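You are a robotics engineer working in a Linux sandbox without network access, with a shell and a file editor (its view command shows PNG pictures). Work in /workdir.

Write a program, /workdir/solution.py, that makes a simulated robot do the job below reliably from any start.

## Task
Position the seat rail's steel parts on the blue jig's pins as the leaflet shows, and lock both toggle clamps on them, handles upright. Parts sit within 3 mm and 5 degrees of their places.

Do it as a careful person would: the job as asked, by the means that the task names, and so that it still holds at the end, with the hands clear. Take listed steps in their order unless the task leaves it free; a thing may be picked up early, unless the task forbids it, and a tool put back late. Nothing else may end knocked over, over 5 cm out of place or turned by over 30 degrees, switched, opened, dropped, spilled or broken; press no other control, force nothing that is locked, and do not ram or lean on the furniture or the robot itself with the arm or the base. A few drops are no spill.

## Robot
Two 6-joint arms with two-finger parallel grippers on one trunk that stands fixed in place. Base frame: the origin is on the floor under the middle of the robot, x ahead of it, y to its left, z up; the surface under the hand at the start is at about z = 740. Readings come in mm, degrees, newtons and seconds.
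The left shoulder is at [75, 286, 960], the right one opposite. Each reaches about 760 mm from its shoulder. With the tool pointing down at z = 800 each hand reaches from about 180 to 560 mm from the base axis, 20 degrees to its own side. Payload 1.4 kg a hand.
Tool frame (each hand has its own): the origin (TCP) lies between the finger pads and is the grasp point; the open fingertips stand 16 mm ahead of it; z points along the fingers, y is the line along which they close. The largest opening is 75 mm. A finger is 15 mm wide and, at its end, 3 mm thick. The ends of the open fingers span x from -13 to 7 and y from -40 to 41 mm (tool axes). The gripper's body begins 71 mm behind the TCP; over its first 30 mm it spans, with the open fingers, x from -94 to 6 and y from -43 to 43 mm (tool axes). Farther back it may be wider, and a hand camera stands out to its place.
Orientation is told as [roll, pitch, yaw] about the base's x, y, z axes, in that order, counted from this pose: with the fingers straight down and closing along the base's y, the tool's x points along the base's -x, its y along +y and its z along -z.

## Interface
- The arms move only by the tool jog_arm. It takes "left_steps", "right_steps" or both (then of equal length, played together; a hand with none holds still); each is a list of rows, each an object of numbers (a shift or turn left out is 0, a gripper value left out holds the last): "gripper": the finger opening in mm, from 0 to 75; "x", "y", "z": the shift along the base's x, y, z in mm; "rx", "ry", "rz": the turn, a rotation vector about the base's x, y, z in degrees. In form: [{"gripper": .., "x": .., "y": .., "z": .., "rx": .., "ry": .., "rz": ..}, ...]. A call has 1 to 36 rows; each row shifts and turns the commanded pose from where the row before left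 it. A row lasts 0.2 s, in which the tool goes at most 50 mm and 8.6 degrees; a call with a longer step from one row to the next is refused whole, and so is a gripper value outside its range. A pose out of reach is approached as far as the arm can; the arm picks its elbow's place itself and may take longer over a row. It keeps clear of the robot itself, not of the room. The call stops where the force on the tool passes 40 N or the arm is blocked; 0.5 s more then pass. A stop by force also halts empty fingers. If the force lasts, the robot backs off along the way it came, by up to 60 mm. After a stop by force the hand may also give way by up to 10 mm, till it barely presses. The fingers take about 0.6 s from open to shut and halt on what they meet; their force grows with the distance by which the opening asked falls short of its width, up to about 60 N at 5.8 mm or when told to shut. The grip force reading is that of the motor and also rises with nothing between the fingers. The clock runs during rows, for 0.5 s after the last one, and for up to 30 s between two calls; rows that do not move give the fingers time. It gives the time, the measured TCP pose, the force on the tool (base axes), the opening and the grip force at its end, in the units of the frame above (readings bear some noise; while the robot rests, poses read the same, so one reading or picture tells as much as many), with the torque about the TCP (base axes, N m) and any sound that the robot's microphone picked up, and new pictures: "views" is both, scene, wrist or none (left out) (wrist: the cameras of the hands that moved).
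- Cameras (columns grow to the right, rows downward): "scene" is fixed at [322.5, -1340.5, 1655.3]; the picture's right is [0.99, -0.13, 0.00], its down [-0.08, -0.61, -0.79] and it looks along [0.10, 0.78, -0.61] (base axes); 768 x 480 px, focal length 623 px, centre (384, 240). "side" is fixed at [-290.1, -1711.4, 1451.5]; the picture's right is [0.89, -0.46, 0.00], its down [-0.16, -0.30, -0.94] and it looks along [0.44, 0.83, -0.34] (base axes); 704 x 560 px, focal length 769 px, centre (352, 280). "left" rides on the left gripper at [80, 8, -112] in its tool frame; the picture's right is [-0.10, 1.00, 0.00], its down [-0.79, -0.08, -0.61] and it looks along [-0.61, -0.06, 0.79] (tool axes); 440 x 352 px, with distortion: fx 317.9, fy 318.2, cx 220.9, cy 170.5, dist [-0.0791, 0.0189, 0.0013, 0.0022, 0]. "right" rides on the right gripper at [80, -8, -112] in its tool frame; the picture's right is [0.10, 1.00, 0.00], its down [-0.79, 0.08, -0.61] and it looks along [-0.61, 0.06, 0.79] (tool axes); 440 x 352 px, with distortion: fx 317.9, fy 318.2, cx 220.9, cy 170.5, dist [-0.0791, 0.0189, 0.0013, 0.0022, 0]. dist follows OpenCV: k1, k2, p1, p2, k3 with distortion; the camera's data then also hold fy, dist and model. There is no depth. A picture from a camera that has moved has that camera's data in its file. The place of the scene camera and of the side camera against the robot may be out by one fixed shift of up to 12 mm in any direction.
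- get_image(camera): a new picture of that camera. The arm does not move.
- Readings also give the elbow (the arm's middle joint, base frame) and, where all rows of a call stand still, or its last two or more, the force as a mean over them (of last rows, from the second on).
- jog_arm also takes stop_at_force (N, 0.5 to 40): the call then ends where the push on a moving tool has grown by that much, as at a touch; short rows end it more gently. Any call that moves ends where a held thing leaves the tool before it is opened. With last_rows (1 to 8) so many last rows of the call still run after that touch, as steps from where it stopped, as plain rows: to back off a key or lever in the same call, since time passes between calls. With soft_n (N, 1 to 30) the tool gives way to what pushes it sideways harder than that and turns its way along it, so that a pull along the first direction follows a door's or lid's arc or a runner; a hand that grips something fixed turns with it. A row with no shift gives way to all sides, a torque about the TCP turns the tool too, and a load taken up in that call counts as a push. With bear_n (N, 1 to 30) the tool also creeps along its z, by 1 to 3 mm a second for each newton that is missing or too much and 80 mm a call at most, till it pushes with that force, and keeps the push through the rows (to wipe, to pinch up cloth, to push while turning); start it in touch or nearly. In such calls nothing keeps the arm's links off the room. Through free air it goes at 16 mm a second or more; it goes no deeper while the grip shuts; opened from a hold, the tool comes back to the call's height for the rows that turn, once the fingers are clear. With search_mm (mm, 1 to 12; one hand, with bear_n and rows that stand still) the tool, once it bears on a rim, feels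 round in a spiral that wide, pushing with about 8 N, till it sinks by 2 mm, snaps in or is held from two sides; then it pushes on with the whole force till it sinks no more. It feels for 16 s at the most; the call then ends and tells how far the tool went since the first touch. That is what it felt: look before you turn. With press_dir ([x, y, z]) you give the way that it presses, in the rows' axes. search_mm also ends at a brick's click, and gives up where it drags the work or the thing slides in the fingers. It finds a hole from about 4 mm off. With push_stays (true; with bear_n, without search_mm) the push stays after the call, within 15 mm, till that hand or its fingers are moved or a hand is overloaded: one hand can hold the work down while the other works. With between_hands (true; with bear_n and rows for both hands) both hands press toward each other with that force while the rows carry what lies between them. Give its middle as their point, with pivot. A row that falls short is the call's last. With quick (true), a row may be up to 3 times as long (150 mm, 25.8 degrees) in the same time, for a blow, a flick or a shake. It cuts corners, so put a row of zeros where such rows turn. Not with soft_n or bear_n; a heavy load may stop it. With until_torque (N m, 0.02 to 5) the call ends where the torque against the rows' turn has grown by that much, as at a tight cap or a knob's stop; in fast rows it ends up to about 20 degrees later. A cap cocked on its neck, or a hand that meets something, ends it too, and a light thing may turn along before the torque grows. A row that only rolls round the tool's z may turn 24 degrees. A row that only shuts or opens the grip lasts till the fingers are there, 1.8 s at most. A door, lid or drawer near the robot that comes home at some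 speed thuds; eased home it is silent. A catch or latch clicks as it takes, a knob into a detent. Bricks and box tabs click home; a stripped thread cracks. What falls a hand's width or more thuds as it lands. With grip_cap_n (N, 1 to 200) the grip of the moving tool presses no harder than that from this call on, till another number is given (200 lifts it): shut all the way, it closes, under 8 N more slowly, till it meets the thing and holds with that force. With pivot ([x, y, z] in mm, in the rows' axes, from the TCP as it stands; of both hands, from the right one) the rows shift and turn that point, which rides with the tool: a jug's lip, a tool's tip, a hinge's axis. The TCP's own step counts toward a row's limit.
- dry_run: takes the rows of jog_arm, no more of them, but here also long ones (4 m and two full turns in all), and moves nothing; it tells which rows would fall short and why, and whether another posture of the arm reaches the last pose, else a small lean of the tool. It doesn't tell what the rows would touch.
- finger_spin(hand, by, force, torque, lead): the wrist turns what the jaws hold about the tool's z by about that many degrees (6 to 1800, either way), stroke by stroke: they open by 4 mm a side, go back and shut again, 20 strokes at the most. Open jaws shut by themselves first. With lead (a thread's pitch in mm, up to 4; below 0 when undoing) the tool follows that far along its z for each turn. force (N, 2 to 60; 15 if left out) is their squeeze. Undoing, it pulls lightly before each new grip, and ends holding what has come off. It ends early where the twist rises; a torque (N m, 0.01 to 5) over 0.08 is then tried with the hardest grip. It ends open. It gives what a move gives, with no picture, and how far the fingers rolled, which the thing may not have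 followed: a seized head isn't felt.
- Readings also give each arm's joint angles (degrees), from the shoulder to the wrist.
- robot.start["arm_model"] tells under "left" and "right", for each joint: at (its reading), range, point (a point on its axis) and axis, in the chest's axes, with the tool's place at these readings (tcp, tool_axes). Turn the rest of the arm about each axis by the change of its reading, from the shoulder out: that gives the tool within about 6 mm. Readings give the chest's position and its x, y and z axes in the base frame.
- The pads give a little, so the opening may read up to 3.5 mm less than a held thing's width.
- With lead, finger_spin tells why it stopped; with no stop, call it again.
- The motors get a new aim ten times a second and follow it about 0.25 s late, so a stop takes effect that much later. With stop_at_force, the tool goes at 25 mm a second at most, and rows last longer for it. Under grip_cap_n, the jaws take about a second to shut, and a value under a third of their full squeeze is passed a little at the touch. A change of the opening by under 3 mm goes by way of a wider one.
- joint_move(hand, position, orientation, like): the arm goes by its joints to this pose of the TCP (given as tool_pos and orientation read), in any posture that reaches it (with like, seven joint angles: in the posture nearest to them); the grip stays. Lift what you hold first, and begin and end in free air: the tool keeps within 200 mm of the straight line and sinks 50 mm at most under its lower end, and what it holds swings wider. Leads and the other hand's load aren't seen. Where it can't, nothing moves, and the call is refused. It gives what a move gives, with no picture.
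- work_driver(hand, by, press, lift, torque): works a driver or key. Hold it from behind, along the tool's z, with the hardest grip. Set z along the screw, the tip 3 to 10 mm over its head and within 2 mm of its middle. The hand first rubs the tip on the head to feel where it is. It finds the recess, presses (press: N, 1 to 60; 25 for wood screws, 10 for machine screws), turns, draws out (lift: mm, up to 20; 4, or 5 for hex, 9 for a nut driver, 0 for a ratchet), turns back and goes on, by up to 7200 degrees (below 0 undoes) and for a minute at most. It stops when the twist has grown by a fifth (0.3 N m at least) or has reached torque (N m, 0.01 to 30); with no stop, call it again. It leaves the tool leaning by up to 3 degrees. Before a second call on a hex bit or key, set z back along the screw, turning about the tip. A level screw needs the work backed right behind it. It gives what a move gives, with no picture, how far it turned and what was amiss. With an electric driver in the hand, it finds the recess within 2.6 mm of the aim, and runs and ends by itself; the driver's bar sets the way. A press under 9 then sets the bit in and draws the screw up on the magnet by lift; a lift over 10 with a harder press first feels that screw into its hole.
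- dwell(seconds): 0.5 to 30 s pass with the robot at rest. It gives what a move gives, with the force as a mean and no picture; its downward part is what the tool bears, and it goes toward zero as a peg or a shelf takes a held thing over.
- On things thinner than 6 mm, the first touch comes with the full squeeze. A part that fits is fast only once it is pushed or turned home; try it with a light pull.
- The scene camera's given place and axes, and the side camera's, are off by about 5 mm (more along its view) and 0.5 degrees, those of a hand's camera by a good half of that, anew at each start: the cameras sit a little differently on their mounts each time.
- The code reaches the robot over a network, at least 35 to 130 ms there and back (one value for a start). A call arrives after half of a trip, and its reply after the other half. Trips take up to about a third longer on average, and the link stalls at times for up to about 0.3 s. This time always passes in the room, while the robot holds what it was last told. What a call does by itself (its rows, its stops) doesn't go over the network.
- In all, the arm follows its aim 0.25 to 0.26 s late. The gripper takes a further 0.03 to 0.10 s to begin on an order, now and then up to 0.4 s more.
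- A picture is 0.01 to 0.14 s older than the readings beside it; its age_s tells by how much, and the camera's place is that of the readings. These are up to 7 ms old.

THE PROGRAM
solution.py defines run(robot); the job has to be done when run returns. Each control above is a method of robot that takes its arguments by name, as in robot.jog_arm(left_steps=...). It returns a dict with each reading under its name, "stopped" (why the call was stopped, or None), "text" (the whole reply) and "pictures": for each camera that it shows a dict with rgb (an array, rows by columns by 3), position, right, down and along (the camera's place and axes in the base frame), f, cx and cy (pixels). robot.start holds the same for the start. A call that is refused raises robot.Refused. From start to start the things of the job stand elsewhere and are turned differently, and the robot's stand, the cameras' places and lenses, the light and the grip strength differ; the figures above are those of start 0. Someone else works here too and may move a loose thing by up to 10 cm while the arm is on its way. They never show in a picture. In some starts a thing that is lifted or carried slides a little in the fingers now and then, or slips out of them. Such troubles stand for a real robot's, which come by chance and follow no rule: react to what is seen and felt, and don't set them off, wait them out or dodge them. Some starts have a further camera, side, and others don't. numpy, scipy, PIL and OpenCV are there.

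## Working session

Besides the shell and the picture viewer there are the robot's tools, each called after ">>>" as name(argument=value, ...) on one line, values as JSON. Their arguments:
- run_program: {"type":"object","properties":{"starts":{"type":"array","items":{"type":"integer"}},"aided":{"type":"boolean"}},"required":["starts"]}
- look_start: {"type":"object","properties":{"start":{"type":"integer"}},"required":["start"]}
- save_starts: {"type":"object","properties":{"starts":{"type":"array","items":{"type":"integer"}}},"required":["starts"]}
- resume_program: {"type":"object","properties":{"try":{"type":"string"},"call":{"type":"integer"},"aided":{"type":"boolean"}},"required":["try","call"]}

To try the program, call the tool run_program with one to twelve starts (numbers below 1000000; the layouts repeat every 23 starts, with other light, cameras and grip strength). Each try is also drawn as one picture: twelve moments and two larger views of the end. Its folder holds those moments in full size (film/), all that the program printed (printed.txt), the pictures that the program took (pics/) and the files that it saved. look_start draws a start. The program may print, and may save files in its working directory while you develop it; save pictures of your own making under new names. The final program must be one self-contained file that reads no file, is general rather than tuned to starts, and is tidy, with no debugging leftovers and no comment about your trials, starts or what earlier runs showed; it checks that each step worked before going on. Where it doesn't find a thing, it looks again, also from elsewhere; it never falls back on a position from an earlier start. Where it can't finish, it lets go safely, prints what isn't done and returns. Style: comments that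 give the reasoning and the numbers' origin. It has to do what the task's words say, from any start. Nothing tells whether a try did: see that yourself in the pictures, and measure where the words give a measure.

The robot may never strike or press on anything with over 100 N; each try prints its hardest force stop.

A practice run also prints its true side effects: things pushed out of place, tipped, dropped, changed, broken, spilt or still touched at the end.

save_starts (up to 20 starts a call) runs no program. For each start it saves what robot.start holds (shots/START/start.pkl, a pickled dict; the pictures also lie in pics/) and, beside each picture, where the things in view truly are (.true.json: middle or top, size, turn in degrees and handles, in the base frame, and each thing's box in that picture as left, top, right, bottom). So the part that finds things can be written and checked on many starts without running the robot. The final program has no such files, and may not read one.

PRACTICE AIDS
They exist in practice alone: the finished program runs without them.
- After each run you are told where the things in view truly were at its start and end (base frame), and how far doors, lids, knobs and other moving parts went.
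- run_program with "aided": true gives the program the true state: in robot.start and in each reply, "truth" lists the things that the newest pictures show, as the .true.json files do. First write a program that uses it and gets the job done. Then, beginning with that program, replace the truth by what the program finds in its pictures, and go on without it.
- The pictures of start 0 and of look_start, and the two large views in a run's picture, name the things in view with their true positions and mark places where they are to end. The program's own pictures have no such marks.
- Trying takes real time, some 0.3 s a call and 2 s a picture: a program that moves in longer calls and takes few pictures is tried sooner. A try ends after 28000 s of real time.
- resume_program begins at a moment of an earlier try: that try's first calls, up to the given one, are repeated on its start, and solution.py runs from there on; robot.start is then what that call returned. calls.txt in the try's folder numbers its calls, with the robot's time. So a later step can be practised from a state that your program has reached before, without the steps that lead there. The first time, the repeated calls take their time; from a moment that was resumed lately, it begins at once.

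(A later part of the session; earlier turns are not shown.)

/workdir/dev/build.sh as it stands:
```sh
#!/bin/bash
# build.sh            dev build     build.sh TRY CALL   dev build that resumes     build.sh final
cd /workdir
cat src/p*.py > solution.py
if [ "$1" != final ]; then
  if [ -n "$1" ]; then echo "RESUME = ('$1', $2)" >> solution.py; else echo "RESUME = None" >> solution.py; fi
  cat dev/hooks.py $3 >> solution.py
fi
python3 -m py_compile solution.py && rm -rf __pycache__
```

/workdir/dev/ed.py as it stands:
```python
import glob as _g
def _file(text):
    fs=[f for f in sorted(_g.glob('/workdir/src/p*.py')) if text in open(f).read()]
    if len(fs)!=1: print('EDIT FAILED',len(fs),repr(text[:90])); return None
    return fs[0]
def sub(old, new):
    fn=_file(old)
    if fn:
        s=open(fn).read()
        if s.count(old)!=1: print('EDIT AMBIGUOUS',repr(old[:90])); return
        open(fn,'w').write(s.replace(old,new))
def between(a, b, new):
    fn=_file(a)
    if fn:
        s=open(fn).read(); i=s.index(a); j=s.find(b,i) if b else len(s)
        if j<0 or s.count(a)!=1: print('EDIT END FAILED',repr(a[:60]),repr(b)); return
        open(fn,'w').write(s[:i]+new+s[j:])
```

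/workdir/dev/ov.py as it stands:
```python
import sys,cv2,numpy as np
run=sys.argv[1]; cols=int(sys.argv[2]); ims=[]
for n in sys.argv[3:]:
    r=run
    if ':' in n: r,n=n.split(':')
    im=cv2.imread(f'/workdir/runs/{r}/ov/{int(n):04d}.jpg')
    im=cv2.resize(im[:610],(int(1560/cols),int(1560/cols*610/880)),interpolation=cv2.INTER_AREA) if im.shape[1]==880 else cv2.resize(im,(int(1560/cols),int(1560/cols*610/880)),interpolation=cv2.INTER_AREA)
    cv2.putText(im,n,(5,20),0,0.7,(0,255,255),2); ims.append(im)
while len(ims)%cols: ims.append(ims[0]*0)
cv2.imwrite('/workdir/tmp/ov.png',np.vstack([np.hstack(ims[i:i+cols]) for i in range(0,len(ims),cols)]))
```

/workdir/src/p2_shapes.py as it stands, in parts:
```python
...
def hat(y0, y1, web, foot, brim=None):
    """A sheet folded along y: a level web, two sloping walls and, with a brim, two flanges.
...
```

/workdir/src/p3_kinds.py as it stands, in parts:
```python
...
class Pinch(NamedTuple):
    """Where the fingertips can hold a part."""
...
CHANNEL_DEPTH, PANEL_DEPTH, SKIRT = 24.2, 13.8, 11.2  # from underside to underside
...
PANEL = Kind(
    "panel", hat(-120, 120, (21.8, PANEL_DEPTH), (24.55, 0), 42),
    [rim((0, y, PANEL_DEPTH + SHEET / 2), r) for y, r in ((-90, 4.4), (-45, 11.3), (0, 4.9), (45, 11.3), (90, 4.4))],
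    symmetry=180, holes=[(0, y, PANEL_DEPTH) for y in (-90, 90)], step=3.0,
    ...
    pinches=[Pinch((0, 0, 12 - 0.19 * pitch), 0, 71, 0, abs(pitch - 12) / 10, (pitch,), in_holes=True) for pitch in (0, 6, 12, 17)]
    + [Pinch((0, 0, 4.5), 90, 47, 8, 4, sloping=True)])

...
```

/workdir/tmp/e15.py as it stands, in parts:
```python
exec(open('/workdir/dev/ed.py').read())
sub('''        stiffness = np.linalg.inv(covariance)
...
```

```bash
cd /workdir; cat > tmp/e16.py <<'E'
exec(open('/workdir/dev/ed.py').read())
sub('hat(-120, 120, (21.8, PANEL_DEPTH), (24.55, 0), 42)','hat(-120, 120, (22.8, PANEL_DEPTH), (25.0, 0), 41.5)')
sub('(0, 4.9), (45, 11.3)','(0, 5.4), (45, 11.3)')
sub('Pinch((0, 0, 4.5), 90, 47, 8, 4, sloping=True)','Pinch((0, 0, 4.5), 90, 48, 8, 4, sloping=True)')
E
python3 tmp/e16.py; grep -n " look " runs/037_start46/dev.txt | sed -n 18,34p | cut -c1-200; cat dev/replay.py; cat dev/wraps.py | head -80
```

```text
43:[  39    138s]   look left: jig q0.77 sh0.1 s4 (1 calls, cpu 1.0)
51:[  46    156s]   look left: jig q0.73 sh0.1 s1; seat * q0.79 sh0.6 s4 e[-6.2 -1.6 -1.7] -0d tilt1/0 (1 calls, cpu 1.0)
54:[  48    161s]   look left: jig q0.91 sh0.1 s0; seat * q0.79 sh0.6 s1 e[-6.8 -1.9 -2.3] -0d tilt1/0 (1 calls, cpu 0.8)
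65:[  57    186s]   look left: jig q0.75 sh0.3 s1; seat  q0.76 sh1.0 s2 e[-7.6 -1.1  0.4] -0d tilt0/0 (1 calls, cpu 1.4)
71:[  59    194s]     look left: chann q0.76 sh0.7 s3 e[-5.  -1.8 -0. ] 0d tilt0/0 (1 calls, cpu 0.8)
73:[  61    198s]   look left:  (1 calls, cpu 0.5)
81:[  63    203s]     look left:  missing ['chan'] (1 calls, cpu 2.2)
86:[  65    209s]   look left: jig q0.83 sh0.0 s0; chann q0.75 sh1.0 s0 e[-3.9 -2.9 -0.1] -1d tilt0/0 (1 calls, cpu 2.7)
88:[  67    215s]   look left: jig q0.68 sh0.1 s1 (1 calls, cpu 0.9)
93:[  69    220s]     look left: chann q0.75 sh0.7 s1 e[-4.7 -2.9 -0. ] -1d tilt0/0 (1 calls, cpu 0.7)
95:[  71    224s]   look left:  (1 calls, cpu 0.5)
103:[  78    242s]   look left: chann* q0.69 sh0.5 s0 e[-4.6 -2.1  1.6] -0d tilt0/1 (1 calls, cpu 0.5)
106:[  80    247s]   look left: jig q0.80 sh0.3 s3; chann* q0.74 sh0.5 s6 e[-6.4 -1.3  0.3] 0d tilt1/1 (1 calls, cpu 1.1)
118:[  90    278s]   look left: jig q0.78 sh0.4 s1; chann q0.85 sh0.8 s1 e[-7.2 -1.3 -0. ] -1d tilt0/0 (1 calls, cpu 1.2)
125:[  94    295s]     look right: chann q0.86 sh0.7 s3 e[-7.5 -1.3  0.1] -1d tilt0/0 (1 calls, cpu 1.2)
127:[  96    299s]   look right:  (1 calls, cpu 0.9)
136:[ 104    323s]   look right: chann* q0.83 sh0.3 s0 e[-6.5 -1.   1.4] -1d tilt0/0 (1 calls, cpu 1.1)
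# load the Job as it was before a picture:  job,d = state('011_start3',106)
exec(open('/workdir/dev/env.py').read())
RESUME=None
_h=open('/workdir/dev/hooks.py').read()
exec(_h[:_h.index('_look = Room.look')]); exec(_h[_h.index('def _lenses'):_h.index('def run(robot)')])
class Stub:
    def __init__(s,d): s.d=d
    def get_image(s,camera): return {'pictures':{camera:s.d['picture']}}
def state(run,call):
    d=pickle.load(open(f'/workdir/runs/{run}/ov/{call:04d}.pkl','rb')); r=Stub(d); job=_loads(d['before'],r); _lenses(job,r); _D.truth=d['truth']
    room=job.room; things=[room.jig,room.leaflet]+room.clamps+room.parts; d['doubts']={things[i]:x for i,x in d['doubts']}
    return job,d
for _n in ('survey', 'pick', 'put', 'back_off', 'look_at', 'lock'): _wrap(Job, _n)
_wrap(Job, 'travel', lambda s, r, hand, goal, gap=None: f"{hand} {s.belief.tool(hand)[:3,3]} q{goal.round()} off{s.arms[hand].q-goal} legs{getattr(_D,'legs',0)}")
_wrap(Job, 'settle', lambda s, r, hand, aim, spots, tol, free=True: f"tol {tol} miss {np.array(s.miss(hand,aim,spots))} sag{s.arms[hand].sag}")
_wrap(Job, 'press', lambda s, r, hand, aim, spots, tol: f"tol {tol} miss {np.array(s.miss(hand,aim,spots))}")
_wrap(Job, 'slide', lambda s, r, hand, aim: f"miss {untwist(inv(aim)@s.belief.tool(hand))} F{np.array(_D.last[hand+'_wrist_force'])}")
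_wrap(Arm, 'nudge', lambda s, r, goal, shake=False: f"{'shake ' if shake else ''}off {s.q-goal} dp {forward(s.hand,s.q)[:3,3]-forward(s.hand,goal)[:3,3]} F{np.array(_D.last[s.hand+'_wrist_force'])}")
_wrap(Arm, 'grip', lambda s, r, gap, force=200: f"{gap} cap {force:.0f} -> {s.gap} {_D.last[s.hand+'_gripper_force']}N")
_wrap(Planner, 'next_move', lambda s, r, parts: f"{s.room.place(r[1])[:3,3]} -> " + ' '.join(map(_desc, r)))
_wrap(Job, 'seated', lambda s, r, part, hand, place: f"{r} {part.kind.name} {untwist(inv(s.planner.pose_of(place)) @ s.room.place(part))}")
_route = Space.route
def _route2(s, goal, cloud, margin):
    r = _route(s, goal, cloud, margin); _D.legs = r and [round(x[1]) for x in r]
    if r is None: _log('ROUTE None', margin); _save(f'ov/route{_D.calls:04d}.pkl', dict(before=_dumps(_D.job), hand=s.hand, goal=goal, cloud=cloud, margin=margin))
    return r
Space.route = _route2
_anchor = Arm.anchor
def _anchor2(s):
    q, n = s.q, _D.calls; _anchor(s)
    if _D.calls == n or np.abs(s.q - q).max() > 0.5: _log('anchor', 'REFUSED' if _D.calls == n else s.q - q)
Arm.anchor = _anchor2
```

```bash
cd /workdir; W=170 dev/lg 037_start46 57 80; python3 dev/ov.py 037_start46 3 59 61 63 65 69 71
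```

```text
[57] look left: jig q0.75 sh0.3 s1; seat q0.76 sh1.0 s2 e[-7.6 -1.1 0.4] -0d tilt0/0
[57] next_move [569 273.3 740.1] -> 13.1 channel left grip(w-43 pitch10) table[385.3 123.5 740 ]@-107
[57] pick channel left grip(w-43 pitch10)
[59] look left: chann q0.76 sh0.7 s3 e[-5 -1.8 -0 ] 0d tilt0/0
[61] look left: 
[61] pick SETBACK the channel isn't where it was
[61] back_off
[61] next_move [569 273.2 740.1] -> 16.1 channel left grip(w-43 pitch10) table[385.3 123.5 740 ]@-107
[61] pick channel left grip(w-43 pitch10)
[63] look left: missing ['chan']
[63] pick SETBACK the channel isn't where it was
[63] back_off
[65] look left: jig q0.83 sh0.0 s0; chann q0.75 sh1.0 s0 e[-3.9 -2.9 -0.1] -1d tilt0/0
[67] look left: jig q0.68 sh0.1 s1
[67] next_move [620.5 224 740.1] -> 16.1 channel left grip(w-43 pitch20) table[420.3 105.8 740 ]@72
[67] pick channel left grip(w-43 pitch20)
[69] look left: chann q0.75 sh0.7 s1 e[-4.7 -2.9 -0 ] -1d tilt0/0
[71] look left: 
[76] grip 75 cap 200 -> 41.8 0.0N
[78] look left: chann* q0.69 sh0.5 s0 e[-4.6 -2.1 1.6] -0d tilt0/1
[78] put channel left table[420.3 105.8 740 ]@72
[80] look left: jig q0.80 sh0.3 s3; chann* q0.74 sh0.5 s6 e[-6.4 -1.3 0.3] 0d tilt1/1
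```

View /workdir/tmp/ov.png

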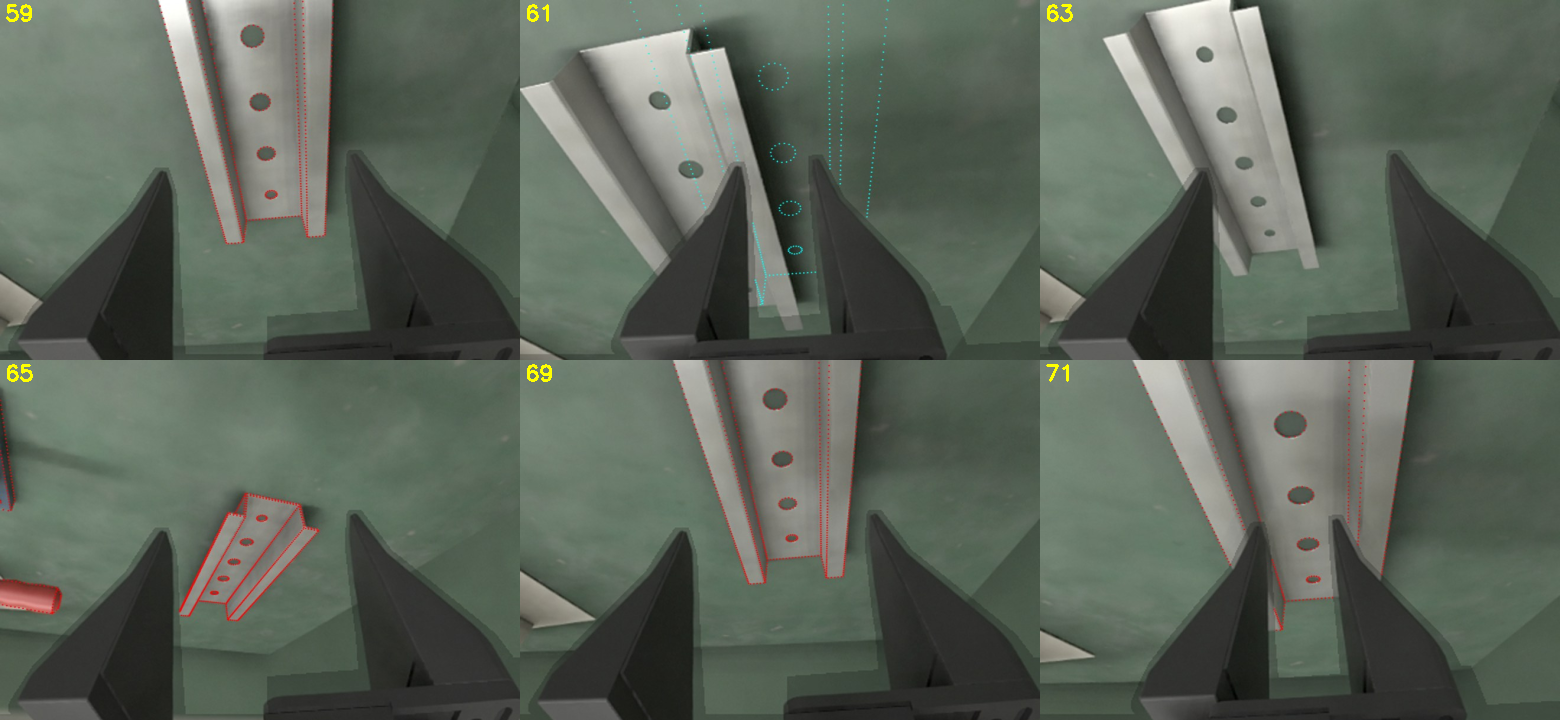

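```bash
cd /workdir; dev/build.sh final; grep -c "" solution.py; cp solution.py tmp/final_038.py
```

```text
1999
```

>>> run_program(starts=[54,56,60,61,62,63,64,65,66,67,72,75])

```text
start 54: the program ran to its end; ended at 2603 s after 782 calls; force stops 1, the hardest at 40 N; side effects: none; picture: runs/038_start54/film.png
truly, at the start (base frame, mm): deep rail channel middle [405.0, 454.0, 753.0], turned -137.0 degrees; shallow closing panel middle [318.0, -213.0, 748.0], turned -66.0 degrees; dark bulkhead middle [320.0, 155.0, 751.0], turned -176.0 degrees; weld nut middle [379.0, 202.0, 745.0], turned -57.0 degrees; seat bracket middle [547.0, 293.0, 759.0], turned -83.0 degrees; dark bulkhead middle [604.0, -94.0, 751.0], turned -98.0 degrees; weld nut middle [328.0, 84.0, 745.0], turned 109.0 degrees; seat bracket middle [556.0, -381.0, 759.0], turned -53.0 degrees; belt bracket middle [566.0, -218.0, 757.0], turned -159.0 degrees; red toggle clamp arm middle [482.0, 209.0, 891.0], turned to 88.0 degrees (shut -3.0, open 91.0); red toggle clamp middle [482.0, 273.0, 851.0], turned to 88.0 degrees (shut 0.0, open 88.0); yellow toggle clamp middle [482.0, -173.0, 851.0], turned to 88.0 degrees (shut 0.0, open 88.0); yellow toggle clamp arm middle [482.0, -109.0, 891.0], turned to 88.0 degrees (shut -3.0, open 91.0)
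truly, at the end (base frame, mm): deep rail channel middle [482.0, 50.0, 787.0], turned 90.0 degrees; shallow closing panel middle [482.0, 50.0, 808.0], turned -90.0 degrees; dark bulkhead middle [482.0, 97.0, 787.0], turned 89.0 degrees; weld nut middle [482.0, 5.0, 782.0], turned -150.0 degrees; seat bracket middle [482.0, 144.0, 824.0], turned 91.0 degrees; dark bulkhead middle [482.0, 3.0, 787.0], turned -90.0 degrees; weld nut middle [482.0, 95.0, 782.0], turned -150.0 degrees; seat bracket middle [482.0, -44.0, 824.0], turned -90.0 degrees; belt bracket middle [482.0, 50.0, 822.0], turned -90.0 degrees; red toggle clamp middle [482.0, 214.0, 906.0], turned to -0.0 degrees (shut 0.0, open 88.0); red toggle clamp arm middle [482.0, 172.0, 843.0], turned to -0.6 degrees (shut -3.0, open 91.0); yellow toggle clamp middle [482.0, -114.0, 906.0], turned to -0.0 degrees (shut 0.0, open 88.0); yellow toggle clamp arm middle [482.0, -72.0, 843.0], turned to -0.6 degrees (shut -3.0, open 91.0)
truly, parts that move: red toggle clamp arm turns from -3 (shut) to 91 (open) degrees: 88 at the start, -0.6 to 88 on the way, -0.6 at the end; red toggle clamp turns from 0 (shut) to 88 (open) degrees: 88 at the start, -0 to 88 on the way, -0 at the end; yellow toggle clamp turns from 0 (shut) to 88 (open) degrees: 88 at the start, -0 to 88 on the way, -0 at the end; yellow toggle clamp arm turns from -3 (shut) to 91 (open) degrees: 88 at the start, -0.6 to 88 on the way, -0.6 at the end
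Trying again: the channel sits in the fingers otherwise than planned
Trying again: the channel sits in the fingers otherwise than planned
Trying again: the left arm won't come to rest at its aim
Trying again: the channel sits in the fingers otherwise than planned
Trying again: the left arm won't come to rest at its aim
Trying again: the left arm won't come to rest at its aim
Trying again: the channel doesn't go down
Trying again: the bulkhead isn't where it was
Trying again: the right arm won't come to rest at its aim
Trying again: the bulkhead lies otherwise than it seemed
Trying again: the bulkhead sits in the fingers otherwise than planned
Trying again: the right arm won't come to rest at its aim
Trying again: stopped in row 4 (right hand): the force on the tool passed its limit at 40 N (the readings are from after the stop); the commanded pose is now the measured one
Trying again: stopped in row 8 (right hand): the arm was blocked (hand on something outside); the commanded pose is now the measured one
Trying again: the belt bracket isn't where it was
Trying again: stopped in row 17 (left hand): the held thing left the tool; the commanded pose is now the measured one
All parts are on their pins and both clamps are locked.

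start 56: the program ran to its end; ended at 2915 s after 896 calls; force stops 0; side effects: none; picture: runs/038_start56/film.png
truly, at the start (base frame, mm): deep rail channel middle [358.0, 92.0, 753.0], turned 74.0 degrees; shallow closing panel middle [286.0, -630.0, 748.0], turned 85.0 degrees; dark bulkhead middle [274.0, -382.0, 751.0], turned -86.0 degrees; weld nut middle [203.0, -7.0, 745.0], turned -28.0 degrees; seat bracket middle [616.0, -14.0, 759.0], turned 42.0 degrees; dark bulkhead middle [284.0, -241.0, 751.0], turned 48.0 degrees; weld nut middle [201.0, -197.0, 745.0], turned -141.0 degrees; seat bracket middle [392.0, -548.0, 759.0], turned 116.0 degrees; belt bracket middle [268.0, -165.0, 757.0], turned -166.0 degrees; yellow toggle clamp arm middle [432.0, -409.0, 891.0], turned to 88.0 degrees (shut -3.0, open 91.0); yellow toggle clamp middle [432.0, -473.0, 851.0], turned to 88.0 degrees (shut 0.0, open 88.0); red toggle clamp middle [432.0, -27.0, 851.0], turned to 88.0 degrees (shut 0.0, open 88.0); red toggle clamp arm middle [432.0, -91.0, 891.0], turned to 88.0 degrees (shut -3.0, open 91.0); leaflet middle [691.0, -368.0, 873.0], turned -96.0 degrees
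truly, at the end (base frame, mm): deep rail channel middle [432.0, -250.0, 787.0], turned 90.0 degrees; shallow closing panel middle [539.0, -279.0, 755.0], turned 79.0 degrees; dark bulkhead middle [432.0, -297.0, 787.0], turned -90.0 degrees; weld nut middle [432.0, -295.0, 782.0], turned -89.0 degrees; seat bracket middle [616.0, -14.0, 759.0], turned 42.0 degrees; dark bulkhead middle [432.0, -203.0, 787.0], turned 90.0 degrees; weld nut middle [432.0, -205.0, 782.0], turned -149.0 degrees; seat bracket middle [392.0, -548.0, 759.0], turned 116.0 degrees; belt bracket middle [243.0, -107.0, 757.0], turned -168.0 degrees; yellow toggle clamp arm middle [432.0, -409.0, 891.0], turned to 88.0 degrees (shut -3.0, open 91.0); yellow toggle clamp middle [432.0, -473.0, 851.0], turned to 88.0 degrees (shut 0.0, open 88.0); red toggle clamp arm middle [432.0, -91.0, 891.0], turned to 88.0 degrees (shut -3.0, open 91.0); red toggle clamp middle [432.0, -27.0, 851.0], turned to 88.0 degrees (shut 0.0, open 88.0)
truly, parts that move: yellow toggle clamp arm turns from -3 (shut) to 91 (open) degrees: 88 at the start, 88 to 88 on the way, 88 at the end; yellow toggle clamp turns from 0 (shut) to 88 (open) degrees: 88 at the start, 88 to 88 on the way, 88 at the end; red toggle clamp turns from 0 (shut) to 88 (open) degrees: 88 at the start, 88 to 88 on the way, 88 at the end; red toggle clamp arm turns from -3 (shut) to 91 (open) degrees: 88 at the start, 88 to 88 on the way, 88 at the end
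Trying again: stopped in row 18 (right hand): the held thing left the tool; the commanded pose is now the measured one
Trying again: the panel isn't where it was
Trying again: the panel isn't where it was
Trying again: the panel isn't where it was
Trying again: the panel isn't where it was
Trying again: the panel isn't where it was
Trying again: the panel isn't where it was
Trying again: the panel isn't where it was
Trying again: the panel isn't where it was
Trying again: the panel isn't where it was
Trying again: the panel isn't where it was
Trying again: the panel isn't where it was
Trying again: the panel isn't where it was
Trying again: the panel isn't where it was
Trying again: the panel isn't where it was
Trying again: the panel isn't where it was
Giving up: too many setbacks
Not done: panel not in place, seat bracket not in place, seat bracket not in place, belt bracket not in place, clamp not locked, clamp not locked

start 60: the program ran to its end; ended at 1283 s after 432 calls; force stops 0; side effects: none; picture: runs/038_start60/film.png
truly, at the start (base frame, mm): deep rail channel middle [312.0, 46.0, 753.0], turned 98.0 degrees; shallow closing panel middle [334.0, -542.0, 748.0], turned 78.0 degrees; dark bulkhead middle [297.0, -158.0, 751.0], turned 96.0 degrees; weld nut middle [331.0, -227.0, 745.0], turned -83.0 degrees; seat bracket middle [576.0, 29.0, 759.0], turned -39.0 degrees; dark bulkhead middle [364.0, -152.0, 751.0], turned 6.0 degrees; weld nut middle [490.0, 10.0, 745.0], turned 124.0 degrees; seat bracket middle [519.0, -636.0, 759.0], turned -93.0 degrees; belt bracket middle [346.0, -292.0, 757.0], turned -121.0 degrees; red toggle clamp arm middle [482.0, -91.0, 891.0], turned to 88.0 degrees (shut -3.0, open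 91.0); yellow toggle clamp arm middle [482.0, -409.0, 891.0], turned to 88.0 degrees (shut -3.0, open 91.0); red toggle clamp middle [482.0, -27.0, 851.0], turned to 88.0 degrees (shut 0.0, open 88.0); yellow toggle clamp middle [482.0, -473.0, 851.0], turned to 88.0 degrees (shut 0.0, open 88.0)
truly, at the end (base frame, mm): deep rail channel middle [482.0, -250.0, 787.0], turned 90.0 degrees; shallow closing panel middle [482.0, -250.0, 808.0], turned 90.0 degrees; dark bulkhead middle [482.0, -203.0, 787.0], turned 90.0 degrees; weld nut middle [482.0, -295.0, 782.0], turned -158.0 degrees; seat bracket middle [482.0, -156.0, 824.0], turned 90.0 degrees; dark bulkhead middle [482.0, -297.0, 787.0], turned -91.0 degrees; weld nut middle [482.0, -205.0, 782.0], turned -30.0 degrees; seat bracket middle [482.0, -344.0, 824.0], turned -90.0 degrees; belt bracket middle [482.0, -250.0, 822.0], turned -90.0 degrees; yellow toggle clamp middle [482.0, -414.0, 906.0], turned to -0.0 degrees (shut 0.0, open 88.0); yellow toggle clamp arm middle [482.0, -372.0, 843.0], turned to -0.6 degrees (shut -3.0, open 91.0); red toggle clamp arm middle [482.0, -128.0, 843.0], turned to -0.6 degrees (shut -3.0, open 91.0); red toggle clamp middle [482.0, -86.0, 906.0], turned to -0.0 degrees (shut 0.0, open 88.0)
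truly, parts that move: red toggle clamp arm turns from -3 (shut) to 91 (open) degrees: 88 at the start, -0.6 to 88 on the way, -0.6 at the end; yellow toggle clamp arm turns from -3 (shut) to 91 (open) degrees: 88 at the start, -0.6 to 88 on the way, -0.6 at the end; red toggle clamp turns from 0 (shut) to 88 (open) degrees: 88 at the start, -0 to 88 on the way, -0 at the end; yellow toggle clamp turns from 0 (shut) to 88 (open) degrees: 88 at the start, -0 to 88 on the way, -0 at the end
Trying again: the nut wasn't gripped well
Trying again: the nut isn't where it was
Trying again: the seat bracket doesn't go down
All parts are on their pins and both clamps are locked.

start 61: the program ran to its end; ended at 1264 s after 411 calls; force stops 0; side effects: none; picture: runs/038_start61/film.png
truly, at the start (base frame, mm): deep rail channel middle [316.0, 59.0, 753.0], turned -92.0 degrees; shallow closing panel middle [324.0, -493.0, 748.0], turned -82.0 degrees; dark bulkhead middle [340.0, -134.0, 751.0], turned -58.0 degrees; weld nut middle [438.0, 42.0, 745.0], turned 97.0 degrees; seat bracket middle [501.0, 199.0, 759.0], turned 133.0 degrees; dark bulkhead middle [417.0, 116.0, 751.0], turned -124.0 degrees; weld nut middle [233.0, 25.0, 745.0], turned -144.0 degrees; seat bracket middle [452.0, -535.0, 759.0], turned -77.0 degrees; belt bracket middle [343.0, -300.0, 757.0], turned 74.0 degrees; red toggle clamp arm middle [482.0, -40.0, 891.0], turned to 88.0 degrees (shut -3.0, open 91.0); red toggle clamp middle [482.0, 23.0, 851.0], turned to 88.0 degrees (shut 0.0, open 88.0); yellow toggle clamp arm middle [482.0, -359.0, 891.0], turned to 88.0 degrees (shut -3.0, open 91.0); yellow toggle clamp middle [482.0, -423.0, 851.0], turned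 to 88.0 degrees (shut 0.0, open 88.0)
truly, at the end (base frame, mm): deep rail channel middle [482.0, -200.0, 787.0], turned -90.0 degrees; shallow closing panel middle [482.0, -200.0, 808.0], turned -90.0 degrees; dark bulkhead middle [482.0, -247.0, 787.0], turned -92.0 degrees; weld nut middle [482.0, -155.0, 782.0], turned 150.0 degrees; seat bracket middle [482.0, -106.0, 824.0], turned 90.0 degrees; dark bulkhead middle [482.0, -153.0, 787.0], turned 90.0 degrees; seat bracket middle [482.0, -293.0, 824.0], turned -90.0 degrees; belt bracket middle [482.0, -200.0, 822.0], turned 90.0 degrees; yellow toggle clamp middle [482.0, -364.0, 906.0], turned to -0.0 degrees (shut 0.0, open 88.0); yellow toggle clamp arm middle [482.0, -322.0, 843.0], turned to -0.6 degrees (shut -3.0, open 91.0); red toggle clamp arm middle [482.0, -78.0, 843.0], turned to -0.6 degrees (shut -3.0, open 91.0); red toggle clamp middle [482.0, -36.0, 906.0], turned to -0.0 degrees (shut 0.0, open 88.0)
truly, parts that move: red toggle clamp arm turns from -3 (shut) to 91 (open) degrees: 88 at the start, -0.6 to 88 on the way, -0.6 at the end; red toggle clamp turns from 0 (shut) to 88 (open) degrees: 88 at the start, -0 to 88 on the way, -0 at the end; yellow toggle clamp arm turns from -3 (shut) to 91 (open) degrees: 88 at the start, -0.6 to 88 on the way, -0.6 at the end; yellow toggle clamp turns from 0 (shut) to 88 (open) degrees: 88 at the start, -0 to 88 on the way, -0 at the end
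All parts are on their pins and both clamps are locked.

start 62: the program ran to its end; ended at 1412 s after 465 calls; force stops 0; side effects: none; picture: runs/038_start62/film.png
truly, at the start (base frame, mm): deep rail channel middle [375.0, 223.0, 753.0], turned 109.0 degrees; shallow closing panel middle [379.0, -346.0, 748.0], turned 108.0 degrees; dark bulkhead middle [296.0, 15.0, 751.0], turned -75.0 degrees; weld nut middle [312.0, -76.0, 745.0], turned -111.0 degrees; seat bracket middle [731.0, 113.0, 759.0], turned -113.0 degrees; dark bulkhead middle [411.0, -46.0, 751.0], turned 178.0 degrees; weld nut middle [429.0, 42.0, 745.0], turned -172.0 degrees; seat bracket middle [537.0, -398.0, 759.0], turned -31.0 degrees; belt bracket middle [360.0, -140.0, 757.0], turned -180.0 degrees; red toggle clamp arm middle [532.0, 59.0, 891.0], turned to 88.0 degrees (shut -3.0, open 91.0); red toggle clamp middle [532.0, 123.0, 851.0], turned to 88.0 degrees (shut 0.0, open 88.0); yellow toggle clamp arm middle [532.0, -259.0, 891.0], turned to 88.0 degrees (shut -3.0, open 91.0); yellow toggle clamp middle [532.0, -323.0, 851.0], turned to 88.0 degrees (shut 0.0, open 88.0)
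truly, at the end (base frame, mm): deep rail channel middle [532.0, -100.0, 787.0], turned 90.0 degrees; shallow closing panel middle [532.0, -100.0, 808.0], turned 90.0 degrees; dark bulkhead middle [532.0, -148.0, 787.0], turned -90.0 degrees; weld nut middle [532.0, -145.0, 782.0], turned -149.0 degrees; seat bracket middle [532.0, -6.0, 824.0], turned 90.0 degrees; dark bulkhead middle [532.0, -52.0, 787.0], turned 89.0 degrees; weld nut middle [532.0, -55.0, 782.0], turned 150.0 degrees; seat bracket middle [532.0, -194.0, 824.0], turned -90.0 degrees; belt bracket middle [532.0, -100.0, 822.0], turned 90.0 degrees; yellow toggle clamp middle [532.0, -264.0, 906.0], turned to -0.0 degrees (shut 0.0, open 88.0); yellow toggle clamp arm middle [532.0, -222.0, 843.0], turned to -0.6 degrees (shut -3.0, open 91.0)
truly, parts that move: red toggle clamp arm turns from -3 (shut) to 91 (open) degrees: 88 at the start, -0.6 to 88 on the way, -0.6 at the end; red toggle clamp turns from 0 (shut) to 88 (open) degrees: 88 at the start, -0 to 88 on the way, -0 at the end; yellow toggle clamp arm turns from -3 (shut) to 91 (open) degrees: 88 at the start, -0.6 to 88 on the way, -0.6 at the end; yellow toggle clamp turns from 0 (shut) to 88 (open) degrees: 88 at the start, -0 to 88 on the way, -0 at the end
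Trying again: stopped in row 8 (right hand): the held thing left the tool; the commanded pose is now the measured one
Trying again: no way to move the seat bracket is within reach
Trying again: stopped in row 10 (right hand): the held thing left the tool; the commanded pose is now the measured one
Trying again: the left arm won't come to rest at its aim
All parts are on their pins and both clamps are locked.

start 63: the program ran to its end; ended at 1211 s after 394 calls; force stops 0; side effects: none; picture: runs/038_start63/film.png
truly, at the start (base frame, mm): deep rail channel middle [350.0, 172.0, 753.0], turned -79.0 degrees; shallow closing panel middle [282.0, -442.0, 748.0], turned -103.0 degrees; dark bulkhead middle [362.0, -7.0, 751.0], turned 18.0 degrees; weld nut middle [254.0, -275.0, 745.0], turned 107.0 degrees; seat bracket middle [541.0, 155.0, 759.0], turned -105.0 degrees; dark bulkhead middle [249.0, -198.0, 751.0], turned -19.0 degrees; weld nut middle [354.0, -163.0, 745.0], turned 125.0 degrees; seat bracket middle [401.0, -438.0, 759.0], turned 2.0 degrees; belt bracket middle [370.0, -87.0, 757.0], turned -96.0 degrees; red toggle clamp middle [482.0, 73.0, 851.0], turned to 88.0 degrees (shut 0.0, open 88.0); red toggle clamp arm middle [482.0, 10.0, 891.0], turned to 88.0 degrees (shut -3.0, open 91.0); yellow toggle clamp arm middle [482.0, -309.0, 891.0], turned to 88.0 degrees (shut -3.0, open 91.0); yellow toggle clamp middle [482.0, -373.0, 851.0], turned to 88.0 degrees (shut 0.0, open 88.0)
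truly, at the end (base frame, mm): deep rail channel middle [482.0, -150.0, 787.0], turned -90.0 degrees; shallow closing panel middle [482.0, -150.0, 808.0], turned -90.0 degrees; dark bulkhead middle [482.0, -102.0, 787.0], turned 90.0 degrees; weld nut middle [482.0, -105.0, 782.0], turned -31.0 degrees; seat bracket middle [482.0, -244.0, 824.0], turned -91.0 degrees; dark bulkhead middle [482.0, -197.0, 787.0], turned -90.0 degrees; weld nut middle [482.0, -195.0, 782.0], turned 91.0 degrees; seat bracket middle [482.0, -56.0, 824.0], turned 90.0 degrees; belt bracket middle [482.0, -150.0, 822.0], turned -90.0 degrees; yellow toggle clamp middle [482.0, -314.0, 906.0], turned to -0.0 degrees (shut 0.0, open 88.0); yellow toggle clamp arm middle [482.0, -272.0, 843.0], turned to -0.6 degrees (shut -3.0, open 91.0)
truly, parts that move: red toggle clamp turns from 0 (shut) to 88 (open) degrees: 88 at the start, -0 to 88 on the way, -0 at the end; red toggle clamp arm turns from -3 (shut) to 91 (open) degrees: 88 at the start, -0.6 to 88 on the way, -0.6 at the end; yellow toggle clamp arm turns from -3 (shut) to 91 (open) degrees: 88 at the start, -0.6 to 88 on the way, -0.6 at the end; yellow toggle clamp turns from 0 (shut) to 88 (open) degrees: 88 at the start, -0 to 88 on the way, -0 at the end
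Trying again: the channel isn't where it was
Trying again: the channel isn't where it was
All parts are on their pins and both clamps are locked.

start 64: the program ran to its end; ended at 1603 s after 508 calls; force stops 0; side effects: none; picture: runs/038_start64/film.png
truly, at the start (base frame, mm): deep rail channel middle [363.0, 51.0, 753.0], turned -89.0 degrees; shallow closing panel middle [437.0, -519.0, 748.0], turned 178.0 degrees; dark bulkhead middle [416.0, -215.0, 751.0], turned 11.0 degrees; weld nut middle [339.0, 213.0, 745.0], turned -29.0 degrees; seat bracket middle [494.0, 163.0, 759.0], turned -114.0 degrees; dark bulkhead middle [605.0, 186.0, 751.0], turned 20.0 degrees; weld nut middle [438.0, 27.0, 745.0], turned -23.0 degrees; seat bracket middle [582.0, -399.0, 759.0], turned 80.0 degrees; belt bracket middle [328.0, -144.0, 757.0], turned 90.0 degrees; yellow toggle clamp arm middle [532.0, -259.0, 891.0], turned to 88.0 degrees (shut -3.0, open 91.0); yellow toggle clamp middle [532.0, -323.0, 851.0], turned to 88.0 degrees (shut 0.0, open 88.0); red toggle clamp arm middle [532.0, 60.0, 891.0], turned to 88.0 degrees (shut -3.0, open 91.0); red toggle clamp middle [532.0, 124.0, 851.0], turned to 88.0 degrees (shut 0.0, open 88.0)
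truly, at the end (base frame, mm): deep rail channel middle [532.0, -100.0, 787.0], turned 90.0 degrees; shallow closing panel middle [532.0, -100.0, 808.0], turned -90.0 degrees; dark bulkhead middle [532.0, -52.0, 787.0], turned 90.0 degrees; weld nut middle [532.0, -145.0, 782.0], turned -148.0 degrees; seat bracket middle [532.0, -194.0, 824.0], turned -90.0 degrees; dark bulkhead middle [532.0, -147.0, 787.0], turned -90.0 degrees; weld nut middle [532.0, -55.0, 782.0], turned -30.0 degrees; seat bracket middle [532.0, -6.0, 824.0], turned 90.0 degrees; belt bracket middle [532.0, -100.0, 822.0], turned 90.0 degrees; yellow toggle clamp middle [532.0, -264.0, 906.0], turned to -0.0 degrees (shut 0.0, open 88.0); yellow toggle clamp arm middle [532.0, -222.0, 843.0], turned to -0.6 degrees (shut -3.0, open 91.0)
truly, parts that move: yellow toggle clamp arm turns from -3 (shut) to 91 (open) degrees: 88 at the start, -0.6 to 88 on the way, -0.6 at the end; yellow toggle clamp turns from 0 (shut) to 88 (open) degrees: 88 at the start, -0 to 88 on the way, -0 at the end; red toggle clamp arm turns from -3 (shut) to 91 (open) degrees: 88 at the start, -0.6 to 88 on the way, -0.6 at the end; red toggle clamp turns from 0 (shut) to 88 (open) degrees: 88 at the start, -0 to 88 on the way, -0 at the end
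Trying again: the right arm won't come to rest at its aim
Trying again: the right arm won't come to rest at its aim
Trying again: the right arm won't come to rest at its aim
Trying again: the right arm won't come to rest at its aim
Trying again: the right arm won't come to rest at its aim
Trying again: the right arm won't come to rest at its aim
All parts are on their pins and both clamps are locked.

start 65: the program ran to its end; ended at 1293 s after 424 calls; force stops 0; side effects: none; picture: runs/038_start65/film.png
truly, at the start (base frame, mm): deep rail channel middle [351.0, 122.0, 753.0], turned -3.0 degrees; shallow closing panel middle [395.0, -522.0, 748.0], turned 68.0 degrees; dark bulkhead middle [602.0, 111.0, 751.0], turned 71.0 degrees; weld nut middle [376.0, -71.0, 745.0], turned 105.0 degrees; seat bracket middle [464.0, 240.0, 759.0], turned -133.0 degrees; dark bulkhead middle [279.0, -179.0, 751.0], turned 112.0 degrees; weld nut middle [268.0, -3.0, 745.0], turned -24.0 degrees; seat bracket middle [572.0, -514.0, 759.0], turned 161.0 degrees; belt bracket middle [315.0, -345.0, 757.0], turned 157.0 degrees; red toggle clamp middle [482.0, 73.0, 851.0], turned to 88.0 degrees (shut 0.0, open 88.0); red toggle clamp arm middle [482.0, 10.0, 891.0], turned to 88.0 degrees (shut -3.0, open 91.0); yellow toggle clamp arm middle [482.0, -309.0, 891.0], turned to 88.0 degrees (shut -3.0, open 91.0); yellow toggle clamp middle [482.0, -373.0, 851.0], turned to 88.0 degrees (shut 0.0, open 88.0)
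truly, at the end (base frame, mm): deep rail channel middle [482.0, -150.0, 787.0], turned 90.0 degrees; shallow closing panel middle [482.0, -150.0, 808.0], turned 90.0 degrees; dark bulkhead middle [482.0, -102.0, 787.0], turned 89.0 degrees; weld nut middle [482.0, -105.0, 782.0], turned 91.0 degrees; seat bracket middle [482.0, -244.0, 824.0], turned -90.0 degrees; dark bulkhead middle [482.0, -197.0, 787.0], turned -90.0 degrees; weld nut middle [482.0, -195.0, 782.0], turned -29.0 degrees; seat bracket middle [482.0, -56.0, 824.0], turned 90.0 degrees; belt bracket middle [482.0, -150.0, 822.0], turned 90.0 degrees; yellow toggle clamp middle [482.0, -314.0, 906.0], turned to -0.0 degrees (shut 0.0, open 88.0); yellow toggle clamp arm middle [482.0, -272.0, 843.0], turned to -0.6 degrees (shut -3.0, open 91.0)
truly, parts that move: red toggle clamp turns from 0 (shut) to 88 (open) degrees: 88 at the start, -0 to 88 on the way, -0 at the end; red toggle clamp arm turns from -3 (shut) to 91 (open) degrees: 88 at the start, -0.6 to 88 on the way, -0.6 at the end; yellow toggle clamp arm turns from -3 (shut) to 91 (open) degrees: 88 at the start, -0.6 to 88 on the way, -0.6 at the end; yellow toggle clamp turns from 0 (shut) to 88 (open) degrees: 88 at the start, -0 to 88 on the way, -0 at the end
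Trying again: the seat bracket isn't where it was
All parts are on their pins and both clamps are locked.

start 66: the program ran to its end; ended at 153 s after 33 calls; force stops 0; side effects: none; picture: runs/038_start66/film.png
truly, at the start (base frame, mm): deep rail channel middle [264.0, 256.0, 753.0], turned 27.0 degrees; shallow closing panel middle [745.0, -328.0, 748.0], turned 136.0 degrees; dark bulkhead middle [392.0, -89.0, 751.0], turned -21.0 degrees; weld nut middle [607.0, -242.0, 745.0], turned -110.0 degrees; seat bracket middle [437.0, 237.0, 759.0], turned 101.0 degrees; dark bulkhead middle [423.0, 19.0, 751.0], turned 100.0 degrees; weld nut middle [347.0, 51.0, 745.0], turned -23.0 degrees; seat bracket middle [789.0, -201.0, 759.0], turned 140.0 degrees; belt bracket middle [475.0, -53.0, 757.0], turned 42.0 degrees; red toggle clamp middle [430.0, 181.0, 851.0], turned to 88.0 degrees (shut 0.0, open 88.0); red toggle clamp arm middle [476.0, 135.0, 891.0], turned to 88.0 degrees (shut -3.0, open 91.0); leaflet middle [705.0, 293.0, 873.0], turned -40.0 degrees
truly, at the end (base frame, mm): deep rail channel middle [264.0, 256.0, 753.0], turned 27.0 degrees; shallow closing panel middle [745.0, -328.0, 748.0], turned 136.0 degrees; dark bulkhead middle [392.0, -89.0, 751.0], turned -21.0 degrees; weld nut middle [607.0, -242.0, 745.0], turned -110.0 degrees; seat bracket middle [437.0, 237.0, 759.0], turned 101.0 degrees; dark bulkhead middle [423.0, 19.0, 751.0], turned 100.0 degrees; weld nut middle [347.0, 51.0, 745.0], turned -23.0 degrees; seat bracket middle [789.0, -201.0, 759.0], turned 140.0 degrees; belt bracket middle [475.0, -53.0, 757.0], turned 42.0 degrees; red toggle clamp middle [430.0, 181.0, 851.0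], turned to 88.0 degrees (shut 0.0, open 88.0); red toggle clamp arm middle [476.0, 135.0, 891.0], turned to 88.0 degrees (shut -3.0, open 91.0)
truly, parts that move: red toggle clamp turns from 0 (shut) to 88 (open) degrees: 88 at the start, 88 to 88 on the way, 88 at the end; red toggle clamp arm turns from -3 (shut) to 91 (open) degrees: 88 at the start, 88 to 88 on the way, 88 at the end; yellow toggle clamp arm turns from -3 (shut) to 91 (open) degrees: 88 at the start, 88 to 88 on the way, 88 at the end; yellow toggle clamp turns from 0 (shut) to 88 (open) degrees: 88 at the start, 88 to 88 on the way, 88 at the end
Trying again: no way to move the channel is within reach
Trying again: no way to move the channel is within reach
Trying again: no way to move the channel is within reach
Trying again: no way to move the channel is within reach
Trying again: no way to move the channel is within reach
Trying again: no way to move the channel is within reach
Trying again: no way to move the channel is within reach
Trying again: no way to move the channel is within reach
Trying again: no way to move the channel is within reach
Trying again: no way to move the channel is within reach
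Trying again: no way to move the channel is within reach
Trying again: no way to move the channel is within reach
Trying again: no way to move the channel is within reach
Trying again: no way to move the channel is within reach
Trying again: no way to move the channel is within reach
Trying again: no way to move the channel is within reach
Giving up: too many setbacks
Not done: channel not in place, bulkhead not in place, bulkhead not in place, nut not in place, nut not in place, panel not in place, seat bracket not in place, seat bracket not in place, belt bracket not in place, clamp not locked, clamp not locked

start 67: the program ran to its end; ended at 1245 s after 400 calls; force stops 0; side effects: none; picture: runs/038_start67/film.png
truly, at the start (base frame, mm): deep rail channel middle [364.0, 253.0, 753.0], turned -97.0 degrees; shallow closing panel middle [324.0, -370.0, 748.0], turned 93.0 degrees; dark bulkhead middle [355.0, -50.0, 751.0], turned 174.0 degrees; weld nut middle [395.0, -184.0, 745.0], turned -115.0 degrees; seat bracket middle [257.0, 174.0, 759.0], turned 7.0 degrees; dark bulkhead middle [294.0, -132.0, 751.0], turned -129.0 degrees; weld nut middle [551.0, 217.0, 745.0], turned -38.0 degrees; seat bracket middle [584.0, -366.0, 759.0], turned 89.0 degrees; belt bracket middle [584.0, -259.0, 757.0], turned 65.0 degrees; red toggle clamp arm middle [482.0, 109.0, 891.0], turned to 88.0 degrees (shut -3.0, open 91.0); yellow toggle clamp arm middle [482.0, -209.0, 891.0], turned to 88.0 degrees (shut -3.0, open 91.0); red toggle clamp middle [482.0, 173.0, 851.0], turned to 88.0 degrees (shut 0.0, open 88.0); yellow toggle clamp middle [482.0, -273.0, 851.0], turned to 88.0 degrees (shut 0.0, open 88.0)
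truly, at the end (base frame, mm): deep rail channel middle [482.0, -50.0, 787.0], turned 90.0 degrees; shallow closing panel middle [482.0, -50.0, 808.0], turned 90.0 degrees; dark bulkhead middle [482.0, -3.0, 787.0], turned 89.0 degrees; weld nut middle [482.0, -95.0, 782.0], turned -149.0 degrees; seat bracket middle [482.0, 44.0, 824.0], turned 90.0 degrees; dark bulkhead middle [482.0, -97.0, 787.0], turned -90.0 degrees; weld nut middle [482.0, -5.0, 782.0], turned 27.0 degrees; seat bracket middle [482.0, -144.0, 824.0], turned -90.0 degrees; belt bracket middle [482.0, -50.0, 822.0], turned 92.0 degrees; yellow toggle clamp middle [482.0, -214.0, 906.0], turned to -0.0 degrees (shut 0.0, open 88.0); yellow toggle clamp arm middle [482.0, -172.0, 843.0], turned to -0.6 degrees (shut -3.0, open 91.0); red toggle clamp middle [482.0, 114.0, 906.0], turned to -0.0 degrees (shut 0.0, open 88.0); red toggle clamp arm middle [482.0, 72.0, 843.0], turned to -0.6 degrees (shut -3.0, open 91.0)
truly, parts that move: red toggle clamp arm turns from -3 (shut) to 91 (open) degrees: 88 at the start, -0.6 to 88 on the way, -0.6 at the end; yellow toggle clamp arm turns from -3 (shut) to 91 (open) degrees: 88 at the start, -0.6 to 88 on the way, -0.6 at the end; red toggle clamp turns from 0 (shut) to 88 (open) degrees: 88 at the start, -0 to 88 on the way, -0 at the end; yellow toggle clamp turns from 0 (shut) to 88 (open) degrees: 88 at the start, -0 to 88 on the way, -0 at the end
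All parts are on their pins and both clamps are locked.

start 72: the program ran to its end; ended at 1105 s after 365 calls; force stops 0; side effects: none; picture: runs/038_start72/film.png
truly, at the start (base frame, mm): deep rail channel middle [313.0, 16.0, 753.0], turned -91.0 degrees; shallow closing panel middle [319.0, -491.0, 748.0], turned -91.0 degrees; dark bulkhead middle [376.0, -215.0, 751.0], turned -139.0 degrees; weld nut middle [285.0, -310.0, 745.0], turned -166.0 degrees; seat bracket middle [596.0, 82.0, 759.0], turned 61.0 degrees; dark bulkhead middle [266.0, -196.0, 751.0], turned 35.0 degrees; weld nut middle [400.0, 31.0, 745.0], turned -17.0 degrees; seat bracket middle [460.0, -486.0, 759.0], turned -63.0 degrees; belt bracket middle [355.0, -324.0, 757.0], turned -69.0 degrees; yellow toggle clamp arm middle [482.0, -359.0, 891.0], turned to 88.0 degrees (shut -3.0, open 91.0); red toggle clamp arm middle [482.0, -41.0, 891.0], turned to 88.0 degrees (shut -3.0, open 91.0); red toggle clamp middle [482.0, 23.0, 851.0], turned to 88.0 degrees (shut 0.0, open 88.0); yellow toggle clamp middle [482.0, -423.0, 851.0], turned to 88.0 degrees (shut 0.0, open 88.0); leaflet middle [717.0, -317.0, 873.0], turned -93.0 degrees
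truly, at the end (base frame, mm): deep rail channel middle [482.0, -200.0, 787.0], turned -90.0 degrees; shallow closing panel middle [482.0, -200.0, 808.0], turned -90.0 degrees; dark bulkhead middle [482.0, -248.0, 787.0], turned -90.0 degrees; weld nut middle [482.0, -155.0, 782.0], turned -152.0 degrees; seat bracket middle [482.0, -106.0, 824.0], turned 90.0 degrees; dark bulkhead middle [482.0, -153.0, 787.0], turned 90.0 degrees; weld nut middle [482.0, -245.0, 782.0], turned -28.0 degrees; seat bracket middle [482.0, -294.0, 824.0], turned -90.0 degrees; belt bracket middle [482.0, -200.0, 822.0], turned -90.0 degrees; yellow toggle clamp middle [482.0, -364.0, 906.0], turned to -0.0 degrees (shut 0.0, open 88.0); yellow toggle clamp arm middle [482.0, -322.0, 843.0], turned to -0.6 degrees (shut -3.0, open 91.0); red toggle clamp arm middle [482.0, -78.0, 843.0], turned to -0.6 degrees (shut -3.0, open 91.0); red toggle clamp middle [482.0, -36.0, 906.0], turned to -0.0 degrees (shut 0.0, open 88.0)
truly, parts that move: yellow toggle clamp arm turns from -3 (shut) to 91 (open) degrees: 88 at the start, -0.6 to 88 on the way, -0.6 at the end; red toggle clamp arm turns from -3 (shut) to 91 (open) degrees: 88 at the start, -0.6 to 88 on the way, -0.6 at the end; red toggle clamp turns from 0 (shut) to 88 (open) degrees: 88 at the start, -0 to 88 on the way, -0 at the end; yellow toggle clamp turns from 0 (shut) to 88 (open) degrees: 88 at the start, -0 to 88 on the way, -0 at the end
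Trying again: the panel doesn't go down
All parts are on their pins and both clamps are locked.

start 75: the program ran to its end; ended at 1134 s after 377 calls; force stops 0; side effects: none; picture: runs/038_start75/film.png
truly, at the start (base frame, mm): deep rail channel middle [399.0, 86.0, 753.0], turned -91.0 degrees; shallow closing panel middle [347.0, -444.0, 748.0], turned -89.0 degrees; dark bulkhead middle [362.0, -112.0, 751.0], turned -170.0 degrees; weld nut middle [306.0, 43.0, 745.0], turned -162.0 degrees; seat bracket middle [508.0, 185.0, 759.0], turned 102.0 degrees; dark bulkhead middle [316.0, -220.0, 751.0], turned 69.0 degrees; weld nut middle [279.0, -76.0, 745.0], turned -121.0 degrees; seat bracket middle [470.0, -423.0, 759.0], turned -105.0 degrees; belt bracket middle [561.0, -461.0, 757.0], turned 99.0 degrees; red toggle clamp arm middle [532.0, 10.0, 891.0], turned to 88.0 degrees (shut -3.0, open 91.0); yellow toggle clamp arm middle [532.0, -309.0, 891.0], turned to 88.0 degrees (shut -3.0, open 91.0); red toggle clamp middle [532.0, 74.0, 851.0], turned to 88.0 degrees (shut 0.0, open 88.0); yellow toggle clamp middle [532.0, -373.0, 851.0], turned to 88.0 degrees (shut 0.0, open 88.0)
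truly, at the end (base frame, mm): deep rail channel middle [532.0, -150.0, 787.0], turned -90.0 degrees; shallow closing panel middle [532.0, -150.0, 808.0], turned -90.0 degrees; dark bulkhead middle [532.0, -102.0, 787.0], turned 90.0 degrees; weld nut middle [532.0, -105.0, 782.0], turned 30.0 degrees; seat bracket middle [532.0, -56.0, 824.0], turned 90.0 degrees; dark bulkhead middle [532.0, -197.0, 787.0], turned -90.0 degrees; weld nut middle [532.0, -195.0, 782.0], turned -149.0 degrees; seat bracket middle [532.0, -243.0, 824.0], turned -90.0 degrees; belt bracket middle [532.0, -150.0, 822.0], turned 90.0 degrees; yellow toggle clamp middle [532.0, -314.0, 906.0], turned to -0.0 degrees (shut 0.0, open 88.0); yellow toggle clamp arm middle [532.0, -272.0, 843.0], turned to -0.6 degrees (shut -3.0, open 91.0)
truly, parts that move: red toggle clamp arm turns from -3 (shut) to 91 (open) degrees: 88 at the start, -0.6 to 88 on the way, -0.6 at the end; yellow toggle clamp arm turns from -3 (shut) to 91 (open) degrees: 88 at the start, -0.6 to 88 on the way, -0.6 at the end; red toggle clamp turns from 0 (shut) to 88 (open) degrees: 88 at the start, -0 to 88 on the way, -0 at the end; yellow toggle clamp turns from 0 (shut) to 88 (open) degrees: 88 at the start, -0 to 88 on the way, -0 at the end
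Trying again: the bulkhead isn't where it was
All parts are on their pins and both clamps are locked.
```

```bash
cd /workdir; ls runs/038_start56 | head; grep -n "left the tool" runs/038_start56/calls.txt | cut -c1-250; head -5 runs/038_start56/calls.txt | cut -c1-250; ls runs/038_start56/pics | wc -l; df -h . | tail -1
```

```text
calls.txt
film
film.png
pics
printed.txt
solution.py
1 3.5 s jog_arm
2 8.0 s jog_arm
3 8.1 s get_image
4 12.5 s get_image
5 18.8 s jog_arm
710
/dev/vda        252G  7.5G   74G  10% /
```

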